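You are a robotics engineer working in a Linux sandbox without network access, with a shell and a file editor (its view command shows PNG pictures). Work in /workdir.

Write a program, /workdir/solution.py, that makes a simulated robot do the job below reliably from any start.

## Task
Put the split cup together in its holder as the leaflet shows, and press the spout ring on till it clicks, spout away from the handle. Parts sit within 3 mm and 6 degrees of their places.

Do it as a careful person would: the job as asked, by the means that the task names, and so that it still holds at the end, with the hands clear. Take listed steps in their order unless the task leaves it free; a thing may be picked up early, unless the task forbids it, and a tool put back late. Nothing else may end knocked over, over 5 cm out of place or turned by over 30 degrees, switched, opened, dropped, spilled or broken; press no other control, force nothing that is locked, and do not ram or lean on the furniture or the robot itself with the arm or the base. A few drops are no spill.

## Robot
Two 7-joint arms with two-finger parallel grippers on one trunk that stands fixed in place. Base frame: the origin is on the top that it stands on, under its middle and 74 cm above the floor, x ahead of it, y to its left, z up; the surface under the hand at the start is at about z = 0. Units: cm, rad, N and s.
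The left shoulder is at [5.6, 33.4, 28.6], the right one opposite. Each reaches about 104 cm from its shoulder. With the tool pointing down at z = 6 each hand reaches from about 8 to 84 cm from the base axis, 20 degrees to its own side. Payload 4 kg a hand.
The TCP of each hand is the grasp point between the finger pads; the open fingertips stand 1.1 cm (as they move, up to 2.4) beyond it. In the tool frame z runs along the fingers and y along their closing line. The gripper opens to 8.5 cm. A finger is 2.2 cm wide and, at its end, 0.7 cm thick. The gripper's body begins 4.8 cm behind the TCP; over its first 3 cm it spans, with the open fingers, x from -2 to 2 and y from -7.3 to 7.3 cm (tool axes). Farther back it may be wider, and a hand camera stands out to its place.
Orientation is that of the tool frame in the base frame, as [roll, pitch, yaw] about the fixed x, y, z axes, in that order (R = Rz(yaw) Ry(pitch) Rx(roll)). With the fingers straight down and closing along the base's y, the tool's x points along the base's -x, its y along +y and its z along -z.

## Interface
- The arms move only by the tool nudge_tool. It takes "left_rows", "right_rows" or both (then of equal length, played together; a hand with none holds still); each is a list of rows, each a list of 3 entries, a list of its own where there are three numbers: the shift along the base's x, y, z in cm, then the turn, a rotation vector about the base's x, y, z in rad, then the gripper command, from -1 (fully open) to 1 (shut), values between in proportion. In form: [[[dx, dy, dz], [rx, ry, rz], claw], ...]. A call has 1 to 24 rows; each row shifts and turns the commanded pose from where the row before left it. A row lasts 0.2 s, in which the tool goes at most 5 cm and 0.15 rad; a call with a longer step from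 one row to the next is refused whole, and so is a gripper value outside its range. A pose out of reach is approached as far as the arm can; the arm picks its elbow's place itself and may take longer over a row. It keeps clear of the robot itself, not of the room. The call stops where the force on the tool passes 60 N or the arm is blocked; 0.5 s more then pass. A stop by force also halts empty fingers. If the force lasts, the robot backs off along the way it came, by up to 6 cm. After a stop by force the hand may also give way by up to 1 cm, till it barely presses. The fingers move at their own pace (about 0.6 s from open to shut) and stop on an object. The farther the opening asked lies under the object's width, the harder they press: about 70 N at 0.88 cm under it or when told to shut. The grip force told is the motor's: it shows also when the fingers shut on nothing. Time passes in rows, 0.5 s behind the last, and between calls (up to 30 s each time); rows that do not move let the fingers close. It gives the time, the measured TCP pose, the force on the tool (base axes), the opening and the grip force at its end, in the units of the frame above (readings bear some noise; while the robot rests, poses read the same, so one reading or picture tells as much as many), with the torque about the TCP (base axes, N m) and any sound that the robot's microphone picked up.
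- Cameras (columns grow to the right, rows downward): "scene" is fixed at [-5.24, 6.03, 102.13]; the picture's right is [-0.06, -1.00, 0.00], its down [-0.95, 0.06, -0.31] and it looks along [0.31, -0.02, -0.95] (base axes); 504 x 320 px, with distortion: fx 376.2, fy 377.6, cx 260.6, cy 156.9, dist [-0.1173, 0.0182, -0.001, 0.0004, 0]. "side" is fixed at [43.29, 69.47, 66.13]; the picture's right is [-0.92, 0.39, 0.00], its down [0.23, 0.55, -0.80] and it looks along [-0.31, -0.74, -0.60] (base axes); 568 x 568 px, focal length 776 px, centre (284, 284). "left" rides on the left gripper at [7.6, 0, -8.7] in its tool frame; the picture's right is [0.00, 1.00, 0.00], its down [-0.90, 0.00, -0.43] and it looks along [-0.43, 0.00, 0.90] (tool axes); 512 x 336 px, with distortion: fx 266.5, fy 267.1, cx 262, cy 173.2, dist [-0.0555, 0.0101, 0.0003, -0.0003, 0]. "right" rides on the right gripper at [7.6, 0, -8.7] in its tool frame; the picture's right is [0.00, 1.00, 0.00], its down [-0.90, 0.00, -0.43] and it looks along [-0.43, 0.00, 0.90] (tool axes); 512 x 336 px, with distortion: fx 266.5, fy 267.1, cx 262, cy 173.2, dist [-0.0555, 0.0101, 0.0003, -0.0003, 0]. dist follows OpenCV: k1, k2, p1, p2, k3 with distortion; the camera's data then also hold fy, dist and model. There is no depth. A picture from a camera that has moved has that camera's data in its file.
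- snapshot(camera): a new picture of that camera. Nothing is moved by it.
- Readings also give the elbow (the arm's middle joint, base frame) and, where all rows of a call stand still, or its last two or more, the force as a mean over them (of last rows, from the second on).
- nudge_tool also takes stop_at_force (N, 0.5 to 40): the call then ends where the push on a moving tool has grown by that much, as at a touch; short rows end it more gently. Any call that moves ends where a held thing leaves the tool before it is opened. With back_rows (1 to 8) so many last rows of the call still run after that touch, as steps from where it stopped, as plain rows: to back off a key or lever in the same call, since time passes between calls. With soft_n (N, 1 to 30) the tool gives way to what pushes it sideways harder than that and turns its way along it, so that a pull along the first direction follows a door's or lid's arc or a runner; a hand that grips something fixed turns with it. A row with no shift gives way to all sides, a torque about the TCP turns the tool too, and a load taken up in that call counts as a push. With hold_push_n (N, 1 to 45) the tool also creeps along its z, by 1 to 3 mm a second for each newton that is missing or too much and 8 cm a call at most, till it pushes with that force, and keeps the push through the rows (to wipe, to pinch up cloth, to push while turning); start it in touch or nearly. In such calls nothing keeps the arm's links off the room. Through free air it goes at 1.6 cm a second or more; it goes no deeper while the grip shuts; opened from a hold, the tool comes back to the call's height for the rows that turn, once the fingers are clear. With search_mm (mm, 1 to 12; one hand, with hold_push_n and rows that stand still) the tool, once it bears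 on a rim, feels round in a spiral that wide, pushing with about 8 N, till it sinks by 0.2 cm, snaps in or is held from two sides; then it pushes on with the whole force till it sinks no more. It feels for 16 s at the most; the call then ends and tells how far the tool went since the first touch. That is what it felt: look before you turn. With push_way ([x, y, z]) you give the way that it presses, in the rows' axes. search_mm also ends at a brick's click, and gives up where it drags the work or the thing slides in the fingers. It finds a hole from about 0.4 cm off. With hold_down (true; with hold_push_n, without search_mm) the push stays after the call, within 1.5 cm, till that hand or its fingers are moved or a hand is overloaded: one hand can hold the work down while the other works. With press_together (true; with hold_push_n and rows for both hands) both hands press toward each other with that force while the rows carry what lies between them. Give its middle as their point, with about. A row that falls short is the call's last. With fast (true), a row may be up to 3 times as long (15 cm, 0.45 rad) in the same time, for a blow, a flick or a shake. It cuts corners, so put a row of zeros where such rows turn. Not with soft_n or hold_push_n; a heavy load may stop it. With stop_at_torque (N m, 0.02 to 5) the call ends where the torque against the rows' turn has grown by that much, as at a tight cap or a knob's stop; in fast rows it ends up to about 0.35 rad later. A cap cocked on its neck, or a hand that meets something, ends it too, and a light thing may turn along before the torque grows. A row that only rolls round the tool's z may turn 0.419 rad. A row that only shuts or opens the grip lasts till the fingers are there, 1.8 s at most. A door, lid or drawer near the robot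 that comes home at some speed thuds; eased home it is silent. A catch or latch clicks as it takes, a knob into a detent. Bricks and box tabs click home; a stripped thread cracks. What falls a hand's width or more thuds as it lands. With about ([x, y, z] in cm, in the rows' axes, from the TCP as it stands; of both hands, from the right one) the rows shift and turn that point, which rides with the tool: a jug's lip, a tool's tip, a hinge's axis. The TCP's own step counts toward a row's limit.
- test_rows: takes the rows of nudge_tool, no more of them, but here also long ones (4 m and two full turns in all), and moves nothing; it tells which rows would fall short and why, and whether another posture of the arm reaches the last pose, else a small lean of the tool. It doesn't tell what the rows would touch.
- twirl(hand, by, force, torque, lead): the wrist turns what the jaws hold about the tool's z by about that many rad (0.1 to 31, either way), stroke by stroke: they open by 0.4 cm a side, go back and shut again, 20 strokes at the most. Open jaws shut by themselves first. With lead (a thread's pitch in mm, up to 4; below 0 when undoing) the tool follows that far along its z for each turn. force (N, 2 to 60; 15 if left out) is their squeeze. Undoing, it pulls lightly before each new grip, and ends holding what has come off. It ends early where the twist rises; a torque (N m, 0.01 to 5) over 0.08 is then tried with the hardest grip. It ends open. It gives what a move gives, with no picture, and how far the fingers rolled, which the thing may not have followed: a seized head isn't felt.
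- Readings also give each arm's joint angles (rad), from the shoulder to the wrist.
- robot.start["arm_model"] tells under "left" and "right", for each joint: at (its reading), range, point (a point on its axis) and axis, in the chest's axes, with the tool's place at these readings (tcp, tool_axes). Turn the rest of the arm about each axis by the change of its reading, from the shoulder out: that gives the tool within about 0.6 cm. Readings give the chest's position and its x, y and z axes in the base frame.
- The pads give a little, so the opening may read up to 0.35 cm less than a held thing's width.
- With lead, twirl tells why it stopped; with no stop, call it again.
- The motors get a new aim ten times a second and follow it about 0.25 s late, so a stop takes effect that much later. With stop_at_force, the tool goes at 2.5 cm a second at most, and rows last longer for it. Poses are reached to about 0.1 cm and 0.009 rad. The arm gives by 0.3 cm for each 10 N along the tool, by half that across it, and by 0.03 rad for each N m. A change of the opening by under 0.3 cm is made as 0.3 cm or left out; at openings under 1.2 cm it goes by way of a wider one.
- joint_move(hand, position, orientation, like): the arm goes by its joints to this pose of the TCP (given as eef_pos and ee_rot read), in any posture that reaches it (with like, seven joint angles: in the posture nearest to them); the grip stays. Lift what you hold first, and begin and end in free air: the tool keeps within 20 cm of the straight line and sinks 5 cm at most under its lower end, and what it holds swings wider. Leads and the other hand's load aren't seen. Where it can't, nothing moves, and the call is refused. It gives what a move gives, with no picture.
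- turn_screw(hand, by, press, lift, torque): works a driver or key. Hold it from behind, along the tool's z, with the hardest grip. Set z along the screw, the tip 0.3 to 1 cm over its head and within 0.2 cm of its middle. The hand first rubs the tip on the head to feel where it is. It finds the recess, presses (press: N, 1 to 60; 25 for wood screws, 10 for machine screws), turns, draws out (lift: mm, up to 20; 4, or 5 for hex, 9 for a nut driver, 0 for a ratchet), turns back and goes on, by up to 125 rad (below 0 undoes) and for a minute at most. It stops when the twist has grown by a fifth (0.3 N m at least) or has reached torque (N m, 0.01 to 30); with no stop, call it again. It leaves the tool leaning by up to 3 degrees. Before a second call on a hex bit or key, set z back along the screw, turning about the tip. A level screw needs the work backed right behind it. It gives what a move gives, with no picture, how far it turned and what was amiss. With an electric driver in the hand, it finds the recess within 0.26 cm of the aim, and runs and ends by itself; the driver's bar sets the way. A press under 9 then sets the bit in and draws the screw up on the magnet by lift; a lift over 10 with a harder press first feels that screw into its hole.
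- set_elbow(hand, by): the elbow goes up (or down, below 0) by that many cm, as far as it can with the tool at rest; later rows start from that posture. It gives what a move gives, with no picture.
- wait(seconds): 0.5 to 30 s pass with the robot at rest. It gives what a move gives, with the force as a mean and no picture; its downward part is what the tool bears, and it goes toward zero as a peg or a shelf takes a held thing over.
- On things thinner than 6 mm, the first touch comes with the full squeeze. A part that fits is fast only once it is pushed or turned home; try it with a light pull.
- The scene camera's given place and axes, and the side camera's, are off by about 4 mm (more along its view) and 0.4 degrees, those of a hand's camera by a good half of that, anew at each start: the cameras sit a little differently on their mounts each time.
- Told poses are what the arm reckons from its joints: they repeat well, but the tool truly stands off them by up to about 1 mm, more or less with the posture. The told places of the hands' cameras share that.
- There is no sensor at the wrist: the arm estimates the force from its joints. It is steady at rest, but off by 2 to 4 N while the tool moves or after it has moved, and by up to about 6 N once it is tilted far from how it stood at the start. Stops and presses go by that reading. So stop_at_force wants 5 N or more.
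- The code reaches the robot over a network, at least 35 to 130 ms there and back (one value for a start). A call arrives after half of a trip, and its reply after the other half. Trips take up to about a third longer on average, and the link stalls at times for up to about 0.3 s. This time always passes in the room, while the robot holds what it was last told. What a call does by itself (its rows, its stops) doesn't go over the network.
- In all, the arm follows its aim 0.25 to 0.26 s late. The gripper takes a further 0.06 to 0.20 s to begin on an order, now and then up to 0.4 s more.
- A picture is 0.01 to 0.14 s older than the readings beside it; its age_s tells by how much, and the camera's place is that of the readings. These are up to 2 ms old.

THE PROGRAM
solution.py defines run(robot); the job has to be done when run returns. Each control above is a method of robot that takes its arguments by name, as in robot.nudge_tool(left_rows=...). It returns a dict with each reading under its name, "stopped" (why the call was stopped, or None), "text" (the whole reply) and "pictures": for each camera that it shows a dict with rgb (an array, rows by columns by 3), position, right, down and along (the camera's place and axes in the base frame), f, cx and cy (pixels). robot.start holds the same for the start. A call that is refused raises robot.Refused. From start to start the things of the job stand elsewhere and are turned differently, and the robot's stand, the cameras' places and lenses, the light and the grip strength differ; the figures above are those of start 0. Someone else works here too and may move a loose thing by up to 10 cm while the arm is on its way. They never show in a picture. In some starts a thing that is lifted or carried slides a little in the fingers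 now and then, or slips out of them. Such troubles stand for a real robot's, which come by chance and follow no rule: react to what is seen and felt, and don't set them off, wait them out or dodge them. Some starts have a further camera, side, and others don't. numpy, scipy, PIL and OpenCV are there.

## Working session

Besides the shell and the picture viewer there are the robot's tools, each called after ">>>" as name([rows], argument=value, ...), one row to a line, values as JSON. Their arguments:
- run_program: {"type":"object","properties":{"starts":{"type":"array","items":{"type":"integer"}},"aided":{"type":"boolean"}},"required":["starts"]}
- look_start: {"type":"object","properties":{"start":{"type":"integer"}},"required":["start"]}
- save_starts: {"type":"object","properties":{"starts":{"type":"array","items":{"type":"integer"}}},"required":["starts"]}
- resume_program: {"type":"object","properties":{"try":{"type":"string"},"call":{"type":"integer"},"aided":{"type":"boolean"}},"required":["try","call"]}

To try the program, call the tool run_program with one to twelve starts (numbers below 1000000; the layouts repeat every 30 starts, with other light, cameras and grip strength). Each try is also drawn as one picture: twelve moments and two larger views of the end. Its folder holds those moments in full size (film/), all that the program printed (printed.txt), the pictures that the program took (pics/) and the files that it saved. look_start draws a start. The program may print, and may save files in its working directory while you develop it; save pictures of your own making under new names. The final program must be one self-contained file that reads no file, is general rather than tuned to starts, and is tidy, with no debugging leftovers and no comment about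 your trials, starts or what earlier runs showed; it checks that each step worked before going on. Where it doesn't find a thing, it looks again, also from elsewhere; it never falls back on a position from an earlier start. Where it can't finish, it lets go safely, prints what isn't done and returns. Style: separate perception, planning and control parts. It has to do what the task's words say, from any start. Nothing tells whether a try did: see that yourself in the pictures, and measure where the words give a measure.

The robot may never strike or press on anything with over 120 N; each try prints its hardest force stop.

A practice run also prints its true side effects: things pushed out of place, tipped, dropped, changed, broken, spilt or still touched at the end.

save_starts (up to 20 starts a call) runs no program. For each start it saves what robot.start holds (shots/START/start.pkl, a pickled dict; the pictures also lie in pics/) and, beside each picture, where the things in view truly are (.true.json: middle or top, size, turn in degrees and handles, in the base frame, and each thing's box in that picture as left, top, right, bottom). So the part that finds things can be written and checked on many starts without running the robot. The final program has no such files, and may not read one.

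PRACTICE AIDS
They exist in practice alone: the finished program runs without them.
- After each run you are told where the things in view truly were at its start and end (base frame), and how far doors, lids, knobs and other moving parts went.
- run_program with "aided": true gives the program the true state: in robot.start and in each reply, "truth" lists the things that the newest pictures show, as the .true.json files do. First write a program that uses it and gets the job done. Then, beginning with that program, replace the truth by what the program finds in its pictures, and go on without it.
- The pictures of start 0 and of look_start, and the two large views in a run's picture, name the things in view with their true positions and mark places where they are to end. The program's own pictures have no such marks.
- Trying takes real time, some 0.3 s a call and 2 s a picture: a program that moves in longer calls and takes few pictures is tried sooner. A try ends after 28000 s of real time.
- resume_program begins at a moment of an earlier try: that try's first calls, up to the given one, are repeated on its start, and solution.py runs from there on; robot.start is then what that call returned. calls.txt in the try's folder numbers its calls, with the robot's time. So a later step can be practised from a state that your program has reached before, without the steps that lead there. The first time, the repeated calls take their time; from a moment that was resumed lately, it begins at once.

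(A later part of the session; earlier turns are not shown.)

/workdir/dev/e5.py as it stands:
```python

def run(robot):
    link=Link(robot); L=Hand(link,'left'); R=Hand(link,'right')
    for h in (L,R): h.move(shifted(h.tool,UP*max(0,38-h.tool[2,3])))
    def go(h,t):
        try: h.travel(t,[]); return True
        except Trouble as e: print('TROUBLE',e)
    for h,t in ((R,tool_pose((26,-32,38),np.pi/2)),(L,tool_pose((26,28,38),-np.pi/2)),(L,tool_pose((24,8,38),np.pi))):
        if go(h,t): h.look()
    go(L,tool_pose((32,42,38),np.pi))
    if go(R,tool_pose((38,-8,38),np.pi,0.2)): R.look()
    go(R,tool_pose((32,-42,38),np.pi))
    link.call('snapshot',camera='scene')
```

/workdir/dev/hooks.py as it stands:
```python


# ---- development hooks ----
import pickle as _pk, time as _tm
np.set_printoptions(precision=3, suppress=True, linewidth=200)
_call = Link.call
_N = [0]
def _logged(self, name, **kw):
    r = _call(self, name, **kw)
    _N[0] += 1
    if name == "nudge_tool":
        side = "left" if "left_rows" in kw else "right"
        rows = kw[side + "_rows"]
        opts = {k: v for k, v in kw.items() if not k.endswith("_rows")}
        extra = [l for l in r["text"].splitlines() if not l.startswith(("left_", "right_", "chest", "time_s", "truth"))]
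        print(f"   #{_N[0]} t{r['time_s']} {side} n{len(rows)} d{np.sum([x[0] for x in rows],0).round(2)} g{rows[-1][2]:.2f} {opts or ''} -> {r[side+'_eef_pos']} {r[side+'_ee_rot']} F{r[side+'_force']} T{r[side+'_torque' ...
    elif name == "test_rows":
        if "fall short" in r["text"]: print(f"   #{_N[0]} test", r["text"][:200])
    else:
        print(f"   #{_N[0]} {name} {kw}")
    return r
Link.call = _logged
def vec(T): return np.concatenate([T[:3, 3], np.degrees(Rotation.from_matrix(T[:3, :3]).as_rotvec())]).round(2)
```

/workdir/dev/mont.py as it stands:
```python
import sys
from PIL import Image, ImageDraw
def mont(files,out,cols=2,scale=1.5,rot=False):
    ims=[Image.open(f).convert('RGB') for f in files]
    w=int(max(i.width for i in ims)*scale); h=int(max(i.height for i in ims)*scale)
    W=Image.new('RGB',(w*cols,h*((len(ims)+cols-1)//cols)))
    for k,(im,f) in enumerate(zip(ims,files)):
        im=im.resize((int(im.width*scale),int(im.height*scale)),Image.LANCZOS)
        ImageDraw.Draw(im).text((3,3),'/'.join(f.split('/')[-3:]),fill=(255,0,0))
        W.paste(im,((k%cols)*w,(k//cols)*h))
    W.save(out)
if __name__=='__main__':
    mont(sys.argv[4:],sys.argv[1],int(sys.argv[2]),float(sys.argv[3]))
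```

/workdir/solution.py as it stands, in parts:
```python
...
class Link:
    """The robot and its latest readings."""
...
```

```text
   #11 t17.4 left n13 d[ -2. -20.   0.] g-1.00  -> [24.05, 7.98, 38.01] [-3.14, 0.004, -0.003] F[-1.1, 0.1, 0.8] T[-0.15, -0.09, 0.17] w8.51 j7 -0.935 ["left joints allow a turn about the tool's z of: [4.014, -2.094]"]
   #12 snapshot {'camera': 'left'}
   #14 t20.1 left n9 d[ 8. 34.  0.] g-1.00  -> [32.02, 42.06, 38.07] [3.142, 0.002, 0.007] F[0.1, -0.7, -0.6] T[-0.05, -0.05, 0.15] w8.51 j7 0.141 ["left joints allow a turn about the tool's z of: [4.014, -3.316]"]
   #16 t23.3 right n13 d[12. 24.  0.] g-1.00  -> [37.9, -7.73, 37.97] [3.142, -0.199, 0.003] F[2.0, -1.1, 0.4] T[0.14, -0.09, 0.08] w8.51 j7 -0.78 ["right joints allow a turn about the tool's z of: [2.269, -3.84]"]
   #17 snapshot {'camera': 'right'}
   #19 t26.0 right n9 d[ -6. -34.   0.] g-1.00  -> [31.88, -41.82, 37.99] [-3.14, 0.002, 0.014] F[0.9, 0.2, -0.2] T[-0.06, 0.04, -0.16] w8.51 j7 0.215 ["right joints allow a turn about the tool's z of: [3.316, -4.014]"]
   #20 snapshot {'camera': 'scene'}

start 7: the program ran to its end; ended at 28 s after 20 calls; force stops 0; side effects: none; picture: runs/008_start7/film.png
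truly, at the start (base frame, cm): medium divider middle [34.0, 24.2, 5.4], turned 146.0 degrees; narrow divider middle [28.7, 27.7, 5.4], turned 146.0 degrees; wide divider middle [36.7, 22.4, 5.4], turned 146.0 degrees; medium divider middle [39.3, 20.6, 5.4], turned 146.0 degrees; narrow divider middle [31.4, 26.0, 5.4], turned 146.0 degrees; cup handle middle [32.2, -14.4, 2.4], turned 31.0 degrees; spout ring middle [29.0, -28.6, 1.2], turned 136.0 degrees; split cup middle [35.0, 4.4, 4.6], turned -180.0 degrees; cup leaflet middle [58.5, 0.0, 13.3], turned -92.0 degrees; divider rack middle [34.0, 24.2, 1.3], turned -124.0 degrees
truly, at the end (base frame, cm): medium divider middle [34.0, 24.2, 5.4], turned 146.0 degrees; narrow divider middle [28.7, 27.7, 5.4], turned 146.0 degrees; wide divider middle [36.7, 22.4, 5.4], turned 146.0 degrees; medium divider middle [39.3, 20.6, 5.4], turned 146.0 degrees; narrow divider middle [31.4, 26.0, 5.4], turned 146.0 degrees; cup handle middle [32.2, -14.4, 2.4], turned 31.0 degrees; spout ring middle [29.0, -28.6, 1.2], turned 136.0 degrees; divider rack middle [34.0, 24.2, 1.3], turned -124.0 degrees
   #1 t1.4 left n3 d[0.   0.   8.24] g-1.00  -> [51.88, 35.2, 38.06] [3.141, 0.002, 3.139] F[-1.2, -0.5, 0.3] T[0.09, -0.22, 0.04] w8.53 j7 -2.789 ["left joints allow a turn about the tool's z of: [6.283, -0.698]"]
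   #2 t2.4 right n2 d[0.   0.   5.48] g-1.00  -> [37.31, -5.06, 38.09] [3.14, 0.002, -3.142] F[-0.6, 0.6, 0.7] T[-0.08, -0.12, -0.17] w8.53 j7 2.368 ["right joints allow a turn about the tool's z of: [6.283, -0.698]"]
   #4 t8.1 right n24 d[ -7.32 -17.5    0.  ] g-1.00  -> [30.07, -22.53, 38.0] [3.138, -0.004, 0.084] F[0.7, 4.1, 0.8] T[-0.54, 0.19, -0.03] w8.53 j7 -0.33 ["right joints allow a turn about the tool's z of: [2.793, -3.491]"]
   #5 t11.3 right n13 d[-3.96 -9.48  0.  ] g-1.00  -> [26.18, -32.03, 38.01] [-3.136, 0.003, -1.574] F[-0.4, 1.7, 1.6] T[-0.25, 0.0, 0.05] w8.53 j7 -1.635 ["right joints allow a turn about the tool's z of: [1.571, -6.109]"]
   #6 snapshot {'camera': 'right'}
   #8 t14.8 left n13 d[-25.9   -7.17   0.  ] g-1.00  -> [26.01, 28.04, 38.0] [3.138, -0.003, 1.571] F[0.9, 0.4, 1.2] T[-0.11, 0.09, 0.15] w8.53 j7 -2.098 ["left joints allow a turn about the tool's z of: [6.283, -1.222]"]
   #9 snapshot {'camera': 'left'}
   #11 t18.3 left n13 d[ -2. -20.   0.] g-1.00  -> [24.06, 7.9, 38.04] [-3.141, -0.002, -0.007] F[-1.1, 0.7, 1.4] T[-0.07, -0.1, 0.18] w8.53 j7 -0.946 ["left joints allow a turn about the tool's z of: [4.014, -2.094]"]
   #12 snapshot {'camera': 'left'}
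   #14 t21.2 left n9 d[ 8. 34.  0.] g-1.00  -> [32.03, 42.07, 37.96] [3.14, 0.002, 0.004] F[-1.1, -0.7, -0.4] T[-0.16, -0.36, 0.06] w8.53 j7 -0.234 ["left joints allow a turn about the tool's z of: [4.014, -3.316]"]
   #16 t24.7 right n13 d[12. 24.  0.] g-1.00  -> [38.1, -7.95, 37.98] [3.14, -0.203, -0.002] F[-2.0, 0.1, 0.6] T[-0.09, -0.23, 0.02] w8.53 j7 -0.836 ["right joints allow a turn about the tool's z of: [2.269, -4.014]"]
   #17 snapshot {'camera': 'right'}
   #19 t27.5 right n9 d[ -6. -34.   0.] g-1.00  -> [32.08, -42.0, 37.99] [-3.141, -0.002, 0.002] F[0.7, 1.6, -0.2] T[-0.19, 0.17, 0.04] w8.53 j7 0.3 ["right joints allow a turn about the tool's z of: [3.316, -2.793]"]
   #20 snapshot {'camera': 'scene'}

start 8: the program ran to its end; ended at 27 s after 20 calls; force stops 0; side effects: none; picture: runs/008_start8/film.png
truly, at the start (base frame, cm): medium divider middle [22.6, 20.2, 5.4], turned 166.0 degrees; narrow divider middle [16.4, 21.7, 5.4], turned 166.0 degrees; wide divider middle [25.7, 19.4, 5.4], turned 166.0 degrees; medium divider middle [28.8, 18.7, 5.4], turned 166.0 degrees; narrow divider middle [19.5, 21.0, 5.4], turned 166.0 degrees; cup handle middle [28.1, -18.0, 2.4], turned -76.0 degrees; spout ring middle [7.3, -16.7, 1.2], turned 66.0 degrees; cup leaflet middle [53.9, 1.8, 13.3], turned -85.0 degrees; split cup middle [25.0, -0.6, 4.6], turned -180.0 degrees; divider rack middle [22.6, 20.2, 1.3], turned -104.0 degrees
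truly, at the end (base frame, cm): medium divider middle [22.6, 20.2, 5.4], turned 166.0 degrees; narrow divider middle [16.4, 21.7, 5.4], turned 166.0 degrees; wide divider middle [25.7, 19.4, 5.4], turned 166.0 degrees; medium divider middle [28.8, 18.7, 5.4], turned 166.0 degrees; narrow divider middle [19.5, 21.0, 5.4], turned 166.0 degrees; cup handle middle [28.1, -18.0, 2.4], turned -76.0 degrees; spout ring middle [7.3, -16.7, 1.2], turned 66.0 degrees; divider rack middle [22.6, 20.2, 1.3], turned -104.0 degrees
   #1 t1.0 left n2 d[0.   0.   5.01] g-1.00  -> [43.78, 42.09, 38.02] [3.141, 0.002, -3.142] F[-1.5, -0.4, 0.1] T[0.11, -0.17, -0.1] w8.53 j7 -2.813 ["left joints allow a turn about the tool's z of: [5.934, -0.175]"]
   #2 t2.2 right n3 d[0.01 0.   8.12] g-1.00  -> [37.45, -3.02, 38.02] [3.14, -0.001, -3.141] F[0.9, -0.2, -1.4] T[-0.1, -0.04, -0.01] w8.53 j7 2.353 ["right joints allow a turn about the tool's z of: [6.283, -0.698]"]
   #4 t7.7 right n24 d[ -7.47 -18.79   0.  ] g-1.00  -> [30.03, -21.74, 38.01] [3.141, -0.002, 0.077] F[2.0, 0.4, -1.6] T[-0.06, 0.13, -0.03] w8.53 j7 -0.375 ["right joints allow a turn about the tool's z of: [2.618, -3.491]"]
   #5 t10.9 right n13 d[ -4.04 -10.18   0.  ] g-1.00  -> [25.99, -31.89, 38.0] [-3.136, 0.002, -1.574] F[1.1, 0.7, -0.9] T[-0.09, 0.16, -0.03] w8.53 j7 -1.7 ["right joints allow a turn about the tool's z of: [1.571, -6.109]"]
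   #6 snapshot {'camera': 'right'}
   #8 t14.3 left n13 d[-17.8  -14.08   0.  ] g-1.00  -> [25.95, 28.06, 38.01] [3.137, -0.002, 1.566] F[-1.1, 1.1, 1.6] T[-0.04, 0.06, 0.08] w8.53 j7 -1.871 ["left joints allow a turn about the tool's z of: [6.283, -1.396]"]
   #9 snapshot {'camera': 'left'}
   #11 t17.6 left n13 d[ -2. -20.   0.] g-1.00  -> [24.0, 8.04, 37.96] [-3.136, 0.002, 0.004] F[-0.9, 1.2, 0.7] T[0.14, -0.04, -0.08] w8.53 j7 -0.944 ["left joints allow a turn about the tool's z of: [4.014, -2.094]"]
   #12 snapshot {'camera': 'left'}
   #14 t20.3 left n9 d[ 8. 34.  0.] g-1.00  -> [32.03, 42.16, 38.04] [-3.14, -0.002, -0.004] F[-1.2, -1.1, 0.4] T[0.26, -0.18, 0.0] w8.53 j7 0.216 ["left joints allow a turn about the tool's z of: [4.014, -3.316]"]
   #16 t23.8 right n13 d[12. 24.  0.] g-1.00  -> [37.99, -7.82, 38.02] [-3.14, -0.203, 0.012] F[0.3, 1.0, 0.8] T[-0.22, -0.17, -0.14] w8.53 j7 -0.803 ["right joints allow a turn about the tool's z of: [2.269, -3.84]"]
   #17 snapshot {'camera': 'right'}
   #19 t27.1 right n9 d[ -6. -34.   0.] g-1.00  -> [31.97, -41.82, 38.03] [-3.138, -0.002, 0.005] F[0.9, 1.0, 0.2] T[-0.02, -0.07, -0.05] w8.53 j7 0.281 ["right joints allow a turn about the tool's z of: [3.316, -4.014]"]
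   #20 snapshot {'camera': 'scene'}

start 9: the program ran to its end; ended at 29 s after 20 calls; force stops 0; side effects: none; picture: runs/008_start9/film.png
truly, at the start (base frame, cm): medium divider middle [23.1, 29.7, 5.4], turned -161.0 degrees; narrow divider middle [17.1, 27.7, 5.4], turned -161.0 degrees; wide divider middle [26.1, 30.7, 5.4], turned -161.0 degrees; medium divider middle [29.2, 31.8, 5.4], turned -161.0 degrees; narrow divider middle [20.1, 28.7, 5.4], turned -161.0 degrees; cup handle middle [22.4, -8.2, 2.4], turned -81.0 degrees; spout ring middle [31.3, -27.4, 1.2], turned 41.0 degrees; cup leaflet middle [48.2, 9.7, 13.3], turned -82.0 degrees; split cup middle [25.0, 4.4, 4.6], turned -180.0 degrees; divider rack middle [23.1, 29.7, 1.3], turned -71.0 degrees
truly, at the end (base frame, cm): medium divider middle [23.1, 29.7, 5.4], turned -161.0 degrees; narrow divider middle [17.1, 27.7, 5.4], turned -161.0 degrees; wide divider middle [26.1, 30.7, 5.4], turned -161.0 degrees; medium divider middle [29.2, 31.8, 5.4], turned -161.0 degrees; narrow divider middle [20.1, 28.7, 5.4], turned -161.0 degrees; cup handle middle [22.4, -8.2, 2.4], turned -81.0 degrees; spout ring middle [31.3, -27.4, 1.2], turned 41.0 degrees; divider rack middle [23.1, 29.7, 1.3], turned -71.0 degrees
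   #1 t1.0 left n2 d[0.   0.   4.25] g-1.00  -> [35.62, 51.59, 38.09] [3.142, 0.002, 3.142] F[-0.1, 0.3, -0.5] T[0.09, -0.02, -0.06] w8.5 j7 -2.532 ["left joints allow a turn about the tool's z of: [5.585, -0.524]"]
   #2 t2.6 right n5 d[ 0.    0.   13.42] g-1.00  -> [37.2, 5.2, 37.97] [3.141, 0.0, -3.141] F[0.7, 1.0, 0.2] T[-0.31, 0.13, 0.04] w8.5 j7 2.236 ["right joints allow a turn about the tool's z of: [5.934, -0.873]"]
   #4 t8.2 right n24 d[ -7.28 -24.18   0.  ] g-1.00  -> [30.03, -19.01, 38.0] [-3.14, 0.002, 0.08] F[1.0, 2.4, -0.7] T[-0.49, 0.29, -0.04] w8.5 j7 -0.473 ["right joints allow a turn about the tool's z of: [2.618, -3.665]"]
   #5 t11.5 right n13 d[ -3.95 -13.09   0.  ] g-1.00  -> [26.1, -32.12, 37.97] [-3.138, -0.002, -1.573] F[0.9, 0.3, -0.6] T[-0.18, 0.27, -0.01] w8.5 j7 -1.784 ["right joints allow a turn about the tool's z of: [1.396, -6.109]"]
   #6 snapshot {'camera': 'right'}
   #8 t15.0 left n13 d[ -9.59 -23.61   0.  ] g-1.00  -> [25.94, 27.87, 37.99] [3.141, 0.0, 1.564] F[1.0, 1.8, 0.2] T[-0.17, 0.26, 0.02] w8.5 j7 -1.819 ["left joints allow a turn about the tool's z of: [6.283, -1.396]"]
   #9 snapshot {'camera': 'left'}
   #11 t18.6 left n13 d[ -2. -20.   0.] g-1.00  -> [24.09, 7.86, 38.06] [3.14, 0.001, 0.0] F[0.8, 1.7, 0.4] T[-0.26, 0.15, -0.09] w8.5 j7 -0.937 ["left joints allow a turn about the tool's z of: [3.84, -2.094]"]
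   #12 snapshot {'camera': 'left'}
   #14 t22.1 left n9 d[ 8. 34.  0.] g-1.00  -> [32.05, 41.85, 38.01] [3.141, 0.001, -0.001] F[-2.4, 0.2, -1.1] T[-0.01, -0.48, -0.08] w8.5 j7 0.244 ["left joints allow a turn about the tool's z of: [4.014, -3.316]"]
   #16 t25.4 right n13 d[12. 24.  0.] g-1.00  -> [38.13, -8.07, 37.94] [3.138, -0.194, 0.002] F[1.9, 1.3, -0.8] T[-0.34, 0.3, -0.03] w8.5 j7 -0.775 ["right joints allow a turn about the tool's z of: [2.269, -3.84]"]
   #17 snapshot {'camera': 'right'}
   #19 t28.9 right n9 d[ -6. -34.   0.] g-1.00  -> [32.1, -42.02, 37.97] [3.138, 0.0, -0.014] F[2.7, 0.3, 0.3] T[-0.15, 0.47, -0.04] w8.5 j7 0.204 ["right joints allow a turn about the tool's z of: [3.316, -4.014]"]
   #20 snapshot {'camera': 'scene'}

start 10: the program ran to its end; ended at 28 s after 20 calls; force stops 0; side effects: none; picture: runs/008_start10/film.png
truly, at the start (base frame, cm): medium divider middle [32.3, 20.8, 5.4], turned -177.0 degrees; narrow divider middle [25.9, 20.4, 5.4], turned -177.0 degrees; wide divider middle [35.5, 20.9, 5.4], turned -177.0 degrees; medium divider middle [38.7, 21.1, 5.4], turned -177.0 degrees; narrow divider middle [29.1, 20.6, 5.4], turned -177.0 degrees; cup handle middle [41.7, 5.8, 2.4], turned 153.0 degrees; spout ring middle [25.2, -23.3, 1.2], turned 18.0 degrees; cup leaflet middle [55.9, 2.4, 13.3], turned -90.0 degrees; split cup middle [25.0, 4.4, 4.6], turned -180.0 degrees; divider rack middle [32.3, 20.8, 1.3], turned -87.0 degrees
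truly, at the end (base frame, cm): medium divider middle [32.3, 20.8, 5.4], turned -177.0 degrees; narrow divider middle [25.9, 20.4, 5.4], turned -177.0 degrees; wide divider middle [35.5, 20.9, 5.4], turned -177.0 degrees; medium divider middle [38.7, 21.1, 5.4], turned -177.0 degrees; narrow divider middle [29.1, 20.6, 5.4], turned -177.0 degrees; cup handle middle [41.7, 5.8, 2.4], turned 153.0 degrees; spout ring middle [25.2, -23.3, 1.2], turned 18.0 degrees; divider rack middle [32.3, 20.8, 1.3], turned -87.0 degrees
   #1 t0.8 left n1 d[0.   0.   1.91] g-1.00  -> [45.49, 43.06, 38.02] [3.141, 0.0, 3.142] F[0.4, 0.5, 0.9] T[0.09, -0.04, 0.09] w8.53 j7 -2.793 ["left joints allow a turn about the tool's z of: [6.109, -0.349]"]
   #2 t1.8 right n1 d[-0.01  0.    2.61] g-1.00  -> [37.51, -3.7, 38.07] [-3.141, 0.007, -3.138] F[-0.8, 0.0, -1.9] T[-0.07, -0.16, 0.03] w8.53 j7 2.396 ["right joints allow a turn about the tool's z of: [6.283, -0.698]"]
   #4 t7.4 right n24 d[ -7.43 -18.34   0.  ] g-1.00  -> [30.02, -22.0, 37.99] [-3.142, -0.002, 0.088] F[0.9, -1.3, 1.5] T[-0.02, 0.07, 0.02] w8.53 j7 -0.384 ["right joints allow a turn about the tool's z of: [2.618, -3.491]"]
   #5 t10.6 right n13 d[-4.03 -9.93  0.  ] g-1.00  -> [25.95, -31.89, 38.0] [-3.138, -0.002, -1.567] F[0.7, -0.7, -0.6] T[-0.1, 0.22, 0.06] w8.53 j7 -1.728 ["right joints allow a turn about the tool's z of: [1.571, -6.109]"]
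   #6 snapshot {'camera': 'right'}
   #8 t14.1 left n13 d[-19.49 -15.09   0.  ] g-1.00  -> [26.0, 28.04, 38.0] [3.14, -0.007, 1.564] F[1.7, 0.2, -0.7] T[0.32, 0.34, -0.06] w8.53 j7 -1.854 ["left joints allow a turn about the tool's z of: [6.283, -1.396]"]
   #9 snapshot {'camera': 'left'}
   #11 t17.6 left n13 d[ -2. -20.   0.] g-1.00  -> [24.04, 7.99, 37.97] [-3.138, 0.002, -0.002] F[0.5, 0.7, -0.9] T[0.09, -0.15, 0.17] w8.53 j7 -0.937 ["left joints allow a turn about the tool's z of: [3.84, -2.094]"]
   #12 snapshot {'camera': 'left'}
   #14 t21.3 left n9 d[ 8. 34.  0.] g-1.00  -> [32.04, 41.97, 37.99] [-3.141, 0.002, 0.002] F[1.3, -0.8, 0.3] T[0.21, 0.1, 0.06] w8.53 j7 0.225 ["left joints allow a turn about the tool's z of: [4.014, -3.316]"]
   #16 t24.8 right n13 d[12. 24.  0.] g-1.00  -> [37.91, -7.77, 37.98] [-3.14, -0.199, 0.005] F[-0.4, 0.0, -0.7] T[-0.13, -0.14, 0.08] w8.53 j7 -0.801 ["right joints allow a turn about the tool's z of: [2.269, -3.84]"]
   #17 snapshot {'camera': 'right'}
   #19 t27.6 right n9 d[ -6. -34.   0.] g-1.00  -> [31.91, -41.83, 38.0] [3.141, -0.003, 0.01] F[1.0, 0.6, -0.1] T[-0.1, 0.2, 0.03] w8.53 j7 0.258 ["right joints allow a turn about the tool's z of: [3.316, -4.014]"]
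   #20 snapshot {'camera': 'scene'}

start 11: the program ran to its end; ended at 27 s after 20 calls; force stops 0; side effects: none; picture: runs/008_start11/film.png
truly, at the start (base frame, cm): medium divider middle [26.8, 29.2, 5.4], turned 151.0 degrees; narrow divider middle [21.2, 32.3, 5.4], turned 151.0 degrees; wide divider middle [29.6, 27.6, 5.4], turned 151.0 degrees; medium divider middle [32.4, 26.1, 5.4], turned 151.0 degrees; narrow divider middle [24.0, 30.7, 5.4], turned 151.0 degrees; cup handle middle [4.8, -10.5, 2.4], turned -36.0 degrees; spout ring middle [28.2, -13.1, 1.2], turned -26.0 degrees; cup leaflet middle [49.6, 5.8, 13.3], turned -91.0 degrees; split cup middle [20.0, 4.4, 4.6], turned -180.0 degrees; divider rack middle [26.8, 29.2, 1.3], turned -119.0 degrees
truly, at the end (base frame, cm): medium divider middle [26.8, 29.2, 5.4], turned 151.0 degrees; narrow divider middle [21.2, 32.3, 5.4], turned 151.0 degrees; wide divider middle [29.6, 27.6, 5.4], turned 151.0 degrees; medium divider middle [32.4, 26.1, 5.4], turned 151.0 degrees; narrow divider middle [24.0, 30.7, 5.4], turned 151.0 degrees; cup handle middle [4.8, -10.5, 2.4], turned -36.0 degrees; spout ring middle [28.2, -13.1, 1.2], turned -26.0 degrees; divider rack middle [26.8, 29.2, 1.3], turned -119.0 degrees
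   #1 t1.2 left n3 d[0.   0.   7.12] g-1.00  -> [39.26, 59.77, 38.06] [3.14, 0.0, -3.141] F[-0.5, 0.9, 0.8] T[-0.26, -0.05, 0.06] w8.52 j7 -2.382 ["left joints allow a turn about the tool's z of: [5.76, -0.698]"]
   #2 t2.5 right n4 d[ 0.   0.  11.4] g-1.00  -> [37.41, 3.9, 38.05] [3.141, -0.002, 3.141] F[-1.7, -1.4, -0.3] T[0.22, -0.18, 0.03] w8.52 j7 2.272 ["right joints allow a turn about the tool's z of: [5.934, -0.873]"]
   #4 t8.0 right n24 d[ -7.38 -23.33   0.  ] g-1.00  -> [29.91, -19.43, 37.98] [-3.136, -0.004, 0.082] F[2.0, 0.1, 1.6] T[0.0, 0.38, 0.13] w8.52 j7 -0.468 ["right joints allow a turn about the tool's z of: [2.618, -3.665]"]
   #5 t11.1 right n13 d[ -3.99 -12.63   0.  ] g-1.00  -> [25.87, -31.99, 38.0] [-3.136, -0.001, -1.574] F[2.3, 0.9, 0.7] T[-0.05, 0.55, 0.21] w8.52 j7 -1.796 ["right joints allow a turn about the tool's z of: [1.396, -6.109]"]
   #6 snapshot {'camera': 'right'}
   #8 t14.4 left n13 d[-13.25 -31.81   0.  ] g-1.00  -> [25.99, 27.93, 38.02] [3.138, -0.005, 1.567] F[-0.7, 1.5, 2.7] T[-0.3, 0.08, 0.17] w8.52 j7 -1.728 ["left joints allow a turn about the tool's z of: [6.283, -2.618]"]
   #9 snapshot {'camera': 'left'}
   #11 t17.8 left n13 d[ -2. -20.   0.] g-1.00  -> [24.04, 7.87, 37.95] [-3.14, 0.0, -0.01] F[-2.1, -1.5, 1.1] T[0.18, -0.18, 0.17] w8.52 j7 -0.934 ["left joints allow a turn about the tool's z of: [3.84, -2.094]"]
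   #12 snapshot {'camera': 'left'}
   #14 t21.1 left n9 d[ 8. 34.  0.] g-1.00  -> [32.12, 41.88, 37.98] [-3.14, 0.0, -0.007] F[-2.8, 0.3, -0.3] T[-0.08, -0.26, 0.1] w8.52 j7 0.298 ["left joints allow a turn about the tool's z of: [2.793, -3.316]"]
   #16 t24.3 right n13 d[12. 24.  0.] g-1.00  -> [37.82, -7.87, 37.93] [3.136, -0.199, 0.005] F[1.2, -0.4, 1.8] T[-0.05, 0.21, 0.1] w8.52 j7 -0.787 ["right joints allow a turn about the tool's z of: [2.269, -3.84]"]
   #17 snapshot {'camera': 'right'}
   #19 t26.8 right n9 d[ -6. -34.   0.] g-1.00  -> [31.74, -41.96, 37.98] [-3.135, -0.002, 0.007] F[2.2, 0.3, 0.8] T[-0.11, 0.42, 0.17] w8.52 j7 0.23 ["right joints allow a turn about the tool's z of: [3.316, -4.014]"]
   #20 snapshot {'camera': 'scene'}
```

```bash
cd /workdir; python3 - <<'E'
p='dev/hooks.py'; s=open(p).read()
s=s.replace('_call = Link.call','''_F = []
def log(*a):
    if not _F: _F.append(open("log.txt", "w"))
    _F[0].write(" ".join(str(x) for x in a) + "\\n"); _F[0].flush()
_call = Link.call''').replace('print(f"','log(f"')
s=s.replace('"time_s", "truth"))]','"time_s", "truth", "stops so far")) and "joints allow" not in l]')
open(p,'w').write(s)
E
cat src/[a-g]_*.py dev/hooks.py dev/e5.py > solution.py
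f=""; for s in 2 3 8 11; do f="$f $(ls runs/008_start$s/pics/*.png | grep -v 000_)"; done; python3 dev/mont.py v/a.png 5 0.78 $f
```

```text
(no output)
```

View /workdir/v/a.png

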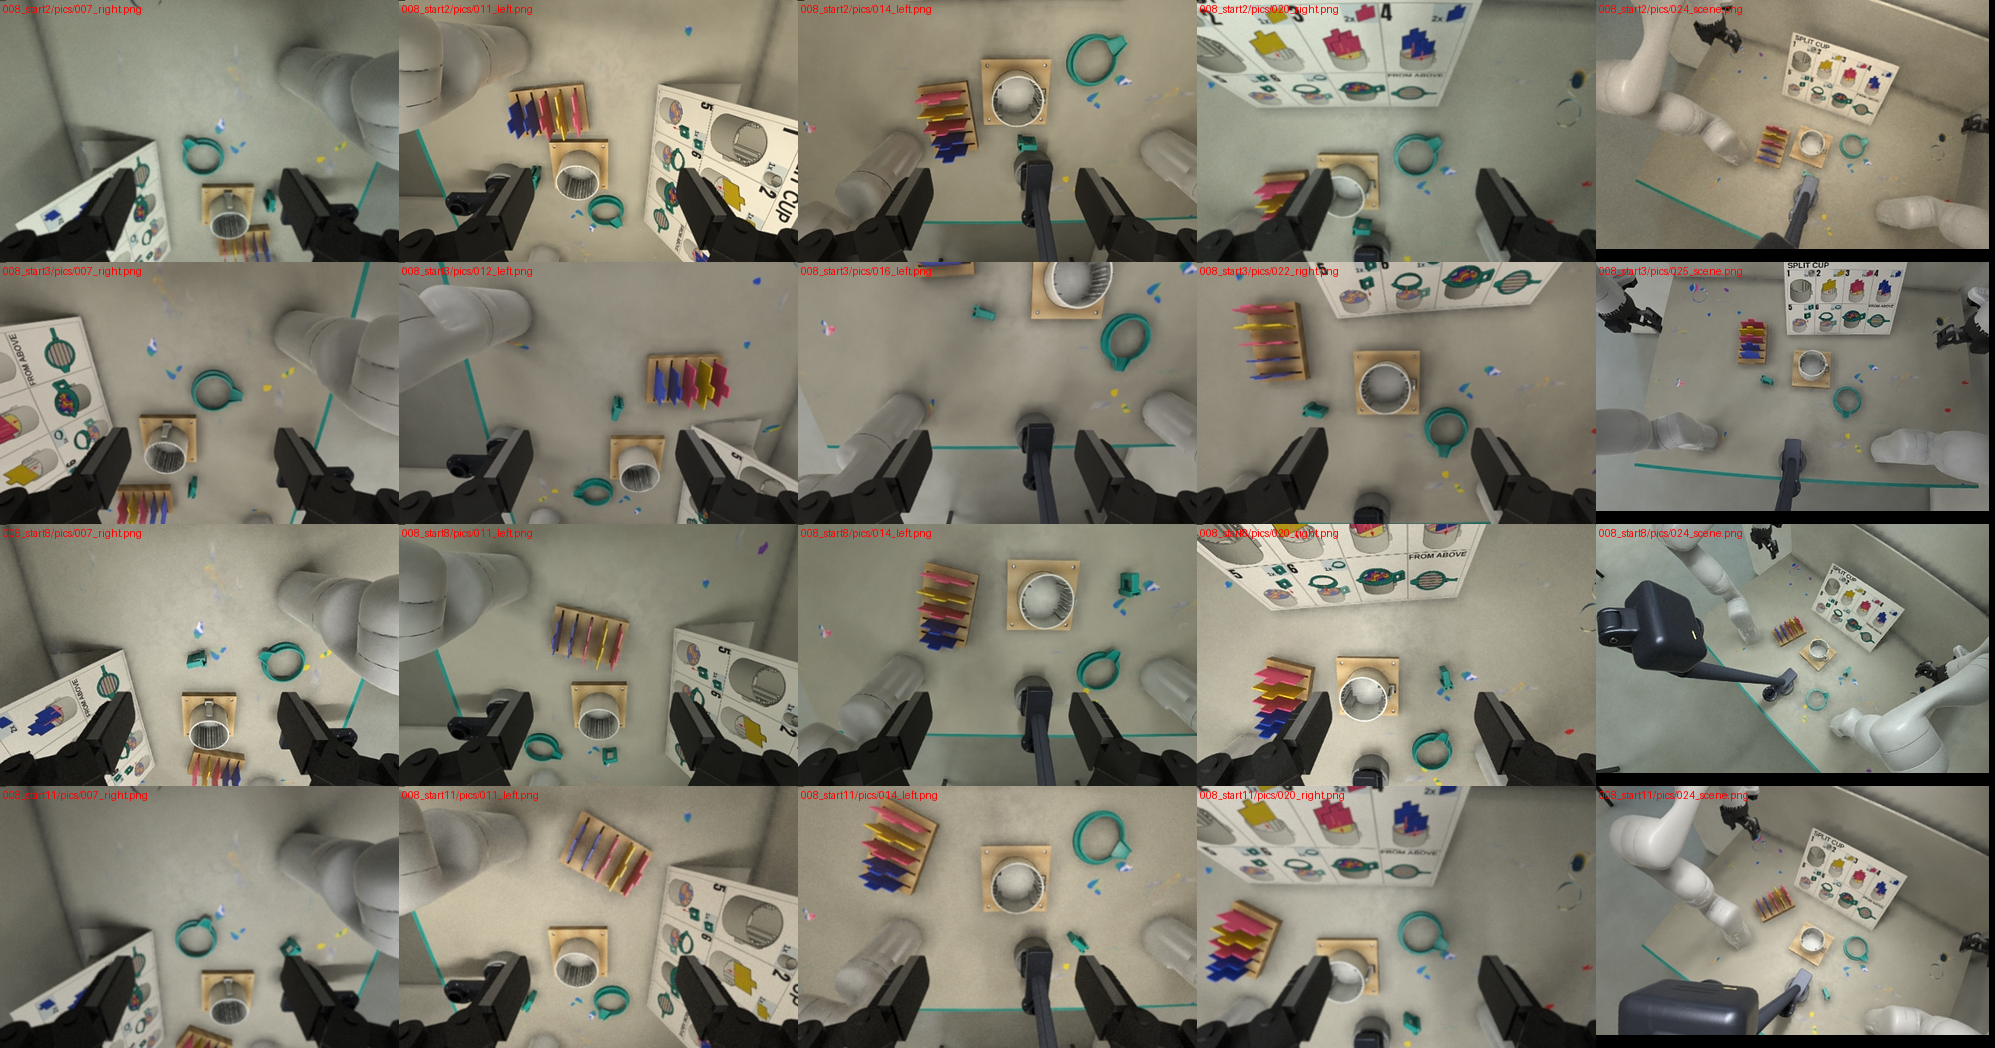

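>>> run_program(starts=[12,13,14,15,16,17,18,19,20])

```text
start 12: the program ran to its end; ended at 27 s after 20 calls; force stops 0; side effects: none; picture: runs/009_start12/film.png
truly, at the start (base frame, cm): medium divider middle [22.8, 27.0, 5.4], turned 167.0 degrees; narrow divider middle [16.5, 28.4, 5.4], turned 167.0 degrees; wide divider middle [25.9, 26.3, 5.4], turned 167.0 degrees; medium divider middle [29.0, 25.6, 5.4], turned 167.0 degrees; narrow divider middle [19.7, 27.7, 5.4], turned 167.0 degrees; cup handle middle [19.9, -3.1, 2.4], turned -19.0 degrees; spout ring middle [20.7, -19.6, 1.2], turned -84.0 degrees; cup leaflet middle [49.7, -10.0, 13.3], turned -94.0 degrees; split cup middle [30.0, -0.6, 4.6], turned -180.0 degrees; divider rack middle [22.8, 27.0, 1.3], turned -103.0 degrees
truly, at the end (base frame, cm): medium divider middle [22.8, 27.0, 5.4], turned 167.0 degrees; narrow divider middle [16.5, 28.4, 5.4], turned 167.0 degrees; wide divider middle [25.9, 26.3, 5.4], turned 167.0 degrees; medium divider middle [29.0, 25.6, 5.4], turned 167.0 degrees; narrow divider middle [19.7, 27.7, 5.4], turned 167.0 degrees; cup handle middle [19.9, -3.1, 2.4], turned -19.0 degrees; spout ring middle [20.7, -19.6, 1.2], turned -84.0 degrees; divider rack middle [22.8, 27.0, 1.3], turned -103.0 degrees

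start 13: the program ran to its end; ended at 27 s after 20 calls; force stops 0; side effects: none; picture: runs/009_start13/film.png
truly, at the start (base frame, cm): medium divider middle [24.3, 26.4, 5.4], turned 141.0 degrees; narrow divider middle [19.3, 30.5, 5.4], turned 141.0 degrees; wide divider middle [26.7, 24.4, 5.4], turned 141.0 degrees; medium divider middle [29.2, 22.4, 5.4], turned 141.0 degrees; narrow divider middle [21.8, 28.4, 5.4], turned 141.0 degrees; cup handle middle [12.9, 0.7, 2.4], turned 179.0 degrees; spout ring middle [33.7, -22.4, 1.2], turned -2.0 degrees; split cup middle [30.0, 4.4, 4.6], turned -180.0 degrees; cup leaflet middle [50.9, 15.1, 13.3], turned -99.0 degrees; divider rack middle [24.3, 26.4, 1.3], turned -129.0 degrees
truly, at the end (base frame, cm): medium divider middle [24.3, 26.4, 5.4], turned 141.0 degrees; narrow divider middle [19.3, 30.5, 5.4], turned 141.0 degrees; wide divider middle [26.7, 24.4, 5.4], turned 141.0 degrees; medium divider middle [29.2, 22.4, 5.4], turned 141.0 degrees; narrow divider middle [21.8, 28.4, 5.4], turned 141.0 degrees; cup handle middle [12.9, 0.7, 2.4], turned 179.0 degrees; spout ring middle [33.7, -22.4, 1.2], turned -2.0 degrees; divider rack middle [24.3, 26.4, 1.3], turned -129.0 degrees; cup leaflet middle [50.9, 15.1, 13.3], turned -99.0 degrees

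start 14: the program ran to its end; ended at 32 s after 21 calls; force stops 0; side effects: none; picture: runs/009_start14/film.png
truly, at the start (base frame, cm): medium divider middle [28.3, 12.3, 5.4], turned 150.0 degrees; narrow divider middle [22.7, 15.5, 5.4], turned 150.0 degrees; wide divider middle [31.1, 10.8, 5.4], turned 150.0 degrees; medium divider middle [33.9, 9.2, 5.4], turned 150.0 degrees; narrow divider middle [25.5, 13.9, 5.4], turned 150.0 degrees; cup handle middle [46.4, -14.2, 2.4], turned 34.0 degrees; spout ring middle [16.0, -12.0, 1.2], turned -179.0 degrees; split cup middle [35.0, -5.6, 4.6], turned -180.0 degrees; cup leaflet middle [64.7, -5.3, 13.3], turned -87.0 degrees; divider rack middle [28.3, 12.3, 1.3], turned -120.0 degrees
truly, at the end (base frame, cm): medium divider middle [28.3, 12.3, 5.4], turned 150.0 degrees; narrow divider middle [22.7, 15.5, 5.4], turned 150.0 degrees; wide divider middle [31.1, 10.8, 5.4], turned 150.0 degrees; medium divider middle [33.9, 9.2, 5.4], turned 150.0 degrees; narrow divider middle [25.5, 13.9, 5.4], turned 150.0 degrees; cup handle middle [46.4, -14.2, 2.4], turned 34.0 degrees; spout ring middle [16.0, -12.0, 1.2], turned -179.0 degrees

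start 15: the program ran to its end; ended at 27 s after 20 calls; force stops 0; side effects: none; picture: runs/009_start15/film.png
truly, at the start (base frame, cm): medium divider middle [22.1, 26.4, 5.4], turned -180.0 degrees; narrow divider middle [15.7, 26.3, 5.4], turned -180.0 degrees; wide divider middle [25.3, 26.4, 5.4], turned -180.0 degrees; medium divider middle [28.5, 26.4, 5.4], turned -180.0 degrees; narrow divider middle [18.9, 26.4, 5.4], turned -180.0 degrees; cup handle middle [41.5, 4.1, 2.4], turned -176.0 degrees; spout ring middle [35.5, -16.3, 1.2], turned -28.0 degrees; cup leaflet middle [55.3, 0.7, 13.3], turned -90.0 degrees; split cup middle [30.0, 4.4, 4.6], turned -180.0 degrees; divider rack middle [22.1, 26.4, 1.3], turned -90.0 degrees
truly, at the end (base frame, cm): medium divider middle [22.1, 26.4, 5.4], turned -180.0 degrees; narrow divider middle [15.7, 26.3, 5.4], turned -180.0 degrees; wide divider middle [25.3, 26.4, 5.4], turned -180.0 degrees; medium divider middle [28.5, 26.4, 5.4], turned -180.0 degrees; narrow divider middle [18.9, 26.4, 5.4], turned -180.0 degrees; cup handle middle [41.5, 4.1, 2.4], turned -176.0 degrees; spout ring middle [35.5, -16.3, 1.2], turned -28.0 degrees; divider rack middle [22.1, 26.4, 1.3], turned -90.0 degrees

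start 16: the program ran to its end; ended at 33 s after 21 calls; force stops 0; side effects: none; picture: runs/009_start16/film.png
truly, at the start (base frame, cm): medium divider middle [25.7, 18.7, 5.4], turned 177.0 degrees; narrow divider middle [19.3, 19.0, 5.4], turned 177.0 degrees; wide divider middle [28.9, 18.5, 5.4], turned 177.0 degrees; medium divider middle [32.1, 18.3, 5.4], turned 177.0 degrees; narrow divider middle [22.5, 18.9, 5.4], turned 177.0 degrees; cup handle middle [20.5, -16.4, 2.4], turned 87.0 degrees; spout ring middle [24.8, -33.8, 1.2], turned -58.0 degrees; cup leaflet middle [50.2, -6.4, 13.3], turned -94.0 degrees; divider rack middle [25.7, 18.7, 1.3], turned -93.0 degrees; split cup middle [25.0, -5.6, 4.6], turned -180.0 degrees
truly, at the end (base frame, cm): medium divider middle [25.7, 18.7, 5.4], turned 177.0 degrees; narrow divider middle [19.3, 19.0, 5.4], turned 177.0 degrees; wide divider middle [28.9, 18.5, 5.4], turned 177.0 degrees; medium divider middle [32.1, 18.3, 5.4], turned 177.0 degrees; narrow divider middle [22.5, 18.9, 5.4], turned 177.0 degrees; cup handle middle [20.5, -16.4, 2.4], turned 87.0 degrees; spout ring middle [24.8, -33.8, 1.2], turned -58.0 degrees; divider rack middle [25.7, 18.7, 1.3], turned -93.0 degrees

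start 17: the program ran to its end; ended at 28 s after 20 calls; force stops 0; side effects: none; picture: runs/009_start17/film.png
truly, at the start (base frame, cm): medium divider middle [23.9, 23.3, 5.4], turned -156.0 degrees; narrow divider middle [18.1, 20.6, 5.4], turned -156.0 degrees; wide divider middle [26.9, 24.6, 5.4], turned -156.0 degrees; medium divider middle [29.8, 25.9, 5.4], turned -156.0 degrees; narrow divider middle [21.0, 22.0, 5.4], turned -156.0 degrees; cup handle middle [27.6, -21.9, 2.4], turned 117.0 degrees; spout ring middle [34.0, -35.8, 1.2], turned -81.0 degrees; cup leaflet middle [55.0, -4.2, 13.3], turned -90.0 degrees; split cup middle [25.0, -5.6, 4.6], turned -180.0 degrees
truly, at the end (base frame, cm): medium divider middle [23.9, 23.3, 5.4], turned -156.0 degrees; narrow divider middle [18.1, 20.6, 5.4], turned -156.0 degrees; wide divider middle [26.9, 24.6, 5.4], turned -156.0 degrees; medium divider middle [29.8, 25.9, 5.4], turned -156.0 degrees; narrow divider middle [21.0, 22.0, 5.4], turned -156.0 degrees; cup handle middle [27.6, -21.9, 2.4], turned 117.0 degrees; spout ring middle [34.0, -35.8, 1.2], turned -81.0 degrees; divider rack middle [23.9, 23.3, 1.3], turned -66.0 degrees

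start 18: the program ran to its end; ended at 33 s after 21 calls; force stops 0; side effects: none; picture: runs/009_start18/film.png
truly, at the start (base frame, cm): medium divider middle [34.3, 30.1, 5.4], turned -156.0 degrees; narrow divider middle [28.5, 27.5, 5.4], turned -156.0 degrees; wide divider middle [37.3, 31.4, 5.4], turned -156.0 degrees; medium divider middle [40.2, 32.7, 5.4], turned -156.0 degrees; narrow divider middle [31.4, 28.8, 5.4], turned -156.0 degrees; cup handle middle [40.4, 2.4, 2.4], turned 163.0 degrees; spout ring middle [28.8, -27.3, 1.2], turned -40.0 degrees; split cup middle [30.0, 9.4, 4.6], turned -180.0 degrees; cup leaflet middle [57.7, -3.9, 13.3], turned -96.0 degrees; divider rack middle [34.3, 30.1, 1.3], turned -66.0 degrees
truly, at the end (base frame, cm): medium divider middle [34.3, 30.1, 5.4], turned -156.0 degrees; narrow divider middle [28.5, 27.5, 5.4], turned -156.0 degrees; wide divider middle [37.3, 31.4, 5.4], turned -156.0 degrees; medium divider middle [40.2, 32.7, 5.4], turned -156.0 degrees; narrow divider middle [31.4, 28.8, 5.4], turned -156.0 degrees; cup handle middle [40.4, 2.4, 2.4], turned 163.0 degrees; spout ring middle [28.8, -27.3, 1.2], turned -40.0 degrees; divider rack middle [34.3, 30.1, 1.3], turned -66.0 degrees

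start 19: the program ran to its end; ended at 34 s after 21 calls; force stops 0; side effects: none; picture: runs/009_start19/film.png
truly, at the start (base frame, cm): medium divider middle [35.2, 21.1, 5.4], turned 154.0 degrees; narrow divider middle [29.4, 24.0, 5.4], turned 154.0 degrees; wide divider middle [38.0, 19.7, 5.4], turned 154.0 degrees; medium divider middle [40.9, 18.3, 5.4], turned 154.0 degrees; narrow divider middle [32.3, 22.5, 5.4], turned 154.0 degrees; cup handle middle [14.0, 0.9, 2.4], turned 80.0 degrees; spout ring middle [33.5, -23.8, 1.2], turned -76.0 degrees; split cup middle [30.0, -0.6, 4.6], turned -180.0 degrees; cup leaflet middle [57.8, -6.2, 13.3], turned -92.0 degrees; divider rack middle [35.2, 21.1, 1.3], turned -116.0 degrees
truly, at the end (base frame, cm): medium divider middle [35.2, 21.1, 5.4], turned 154.0 degrees; narrow divider middle [29.4, 24.0, 5.4], turned 154.0 degrees; wide divider middle [38.0, 19.7, 5.4], turned 154.0 degrees; medium divider middle [40.9, 18.3, 5.4], turned 154.0 degrees; narrow divider middle [32.3, 22.5, 5.4], turned 154.0 degrees; cup handle middle [14.0, 0.9, 2.4], turned 80.0 degrees; spout ring middle [33.5, -23.8, 1.2], turned -76.0 degrees; divider rack middle [35.2, 21.1, 1.3], turned -116.0 degrees

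start 20: the program ran to its end; ended at 28 s after 20 calls; force stops 0; side effects: none; picture: runs/009_start20/film.png
truly, at the start (base frame, cm): medium divider middle [26.3, 24.0, 5.4], turned -173.0 degrees; narrow divider middle [19.9, 23.2, 5.4], turned -173.0 degrees; wide divider middle [29.4, 24.4, 5.4], turned -173.0 degrees; medium divider middle [32.6, 24.8, 5.4], turned -173.0 degrees; narrow divider middle [23.1, 23.6, 5.4], turned -173.0 degrees; cup handle middle [13.1, 10.9, 2.4], turned -58.0 degrees; spout ring middle [32.3, -5.7, 1.2], turned -96.0 degrees; split cup middle [25.0, 9.4, 4.6], turned -180.0 degrees; cup leaflet middle [55.6, 15.1, 13.3], turned -90.0 degrees; divider rack middle [26.3, 24.0, 1.3], turned -83.0 degrees
truly, at the end (base frame, cm): medium divider middle [26.3, 24.0, 5.4], turned -173.0 degrees; narrow divider middle [19.9, 23.2, 5.4], turned -173.0 degrees; wide divider middle [29.4, 24.4, 5.4], turned -173.0 degrees; medium divider middle [32.6, 24.8, 5.4], turned -173.0 degrees; narrow divider middle [23.1, 23.6, 5.4], turned -173.0 degrees; cup handle middle [13.1, 10.9, 2.4], turned -58.0 degrees; spout ring middle [32.3, -5.7, 1.2], turned -96.0 degrees; divider rack middle [26.3, 24.0, 1.3], turned -83.0 degrees
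```

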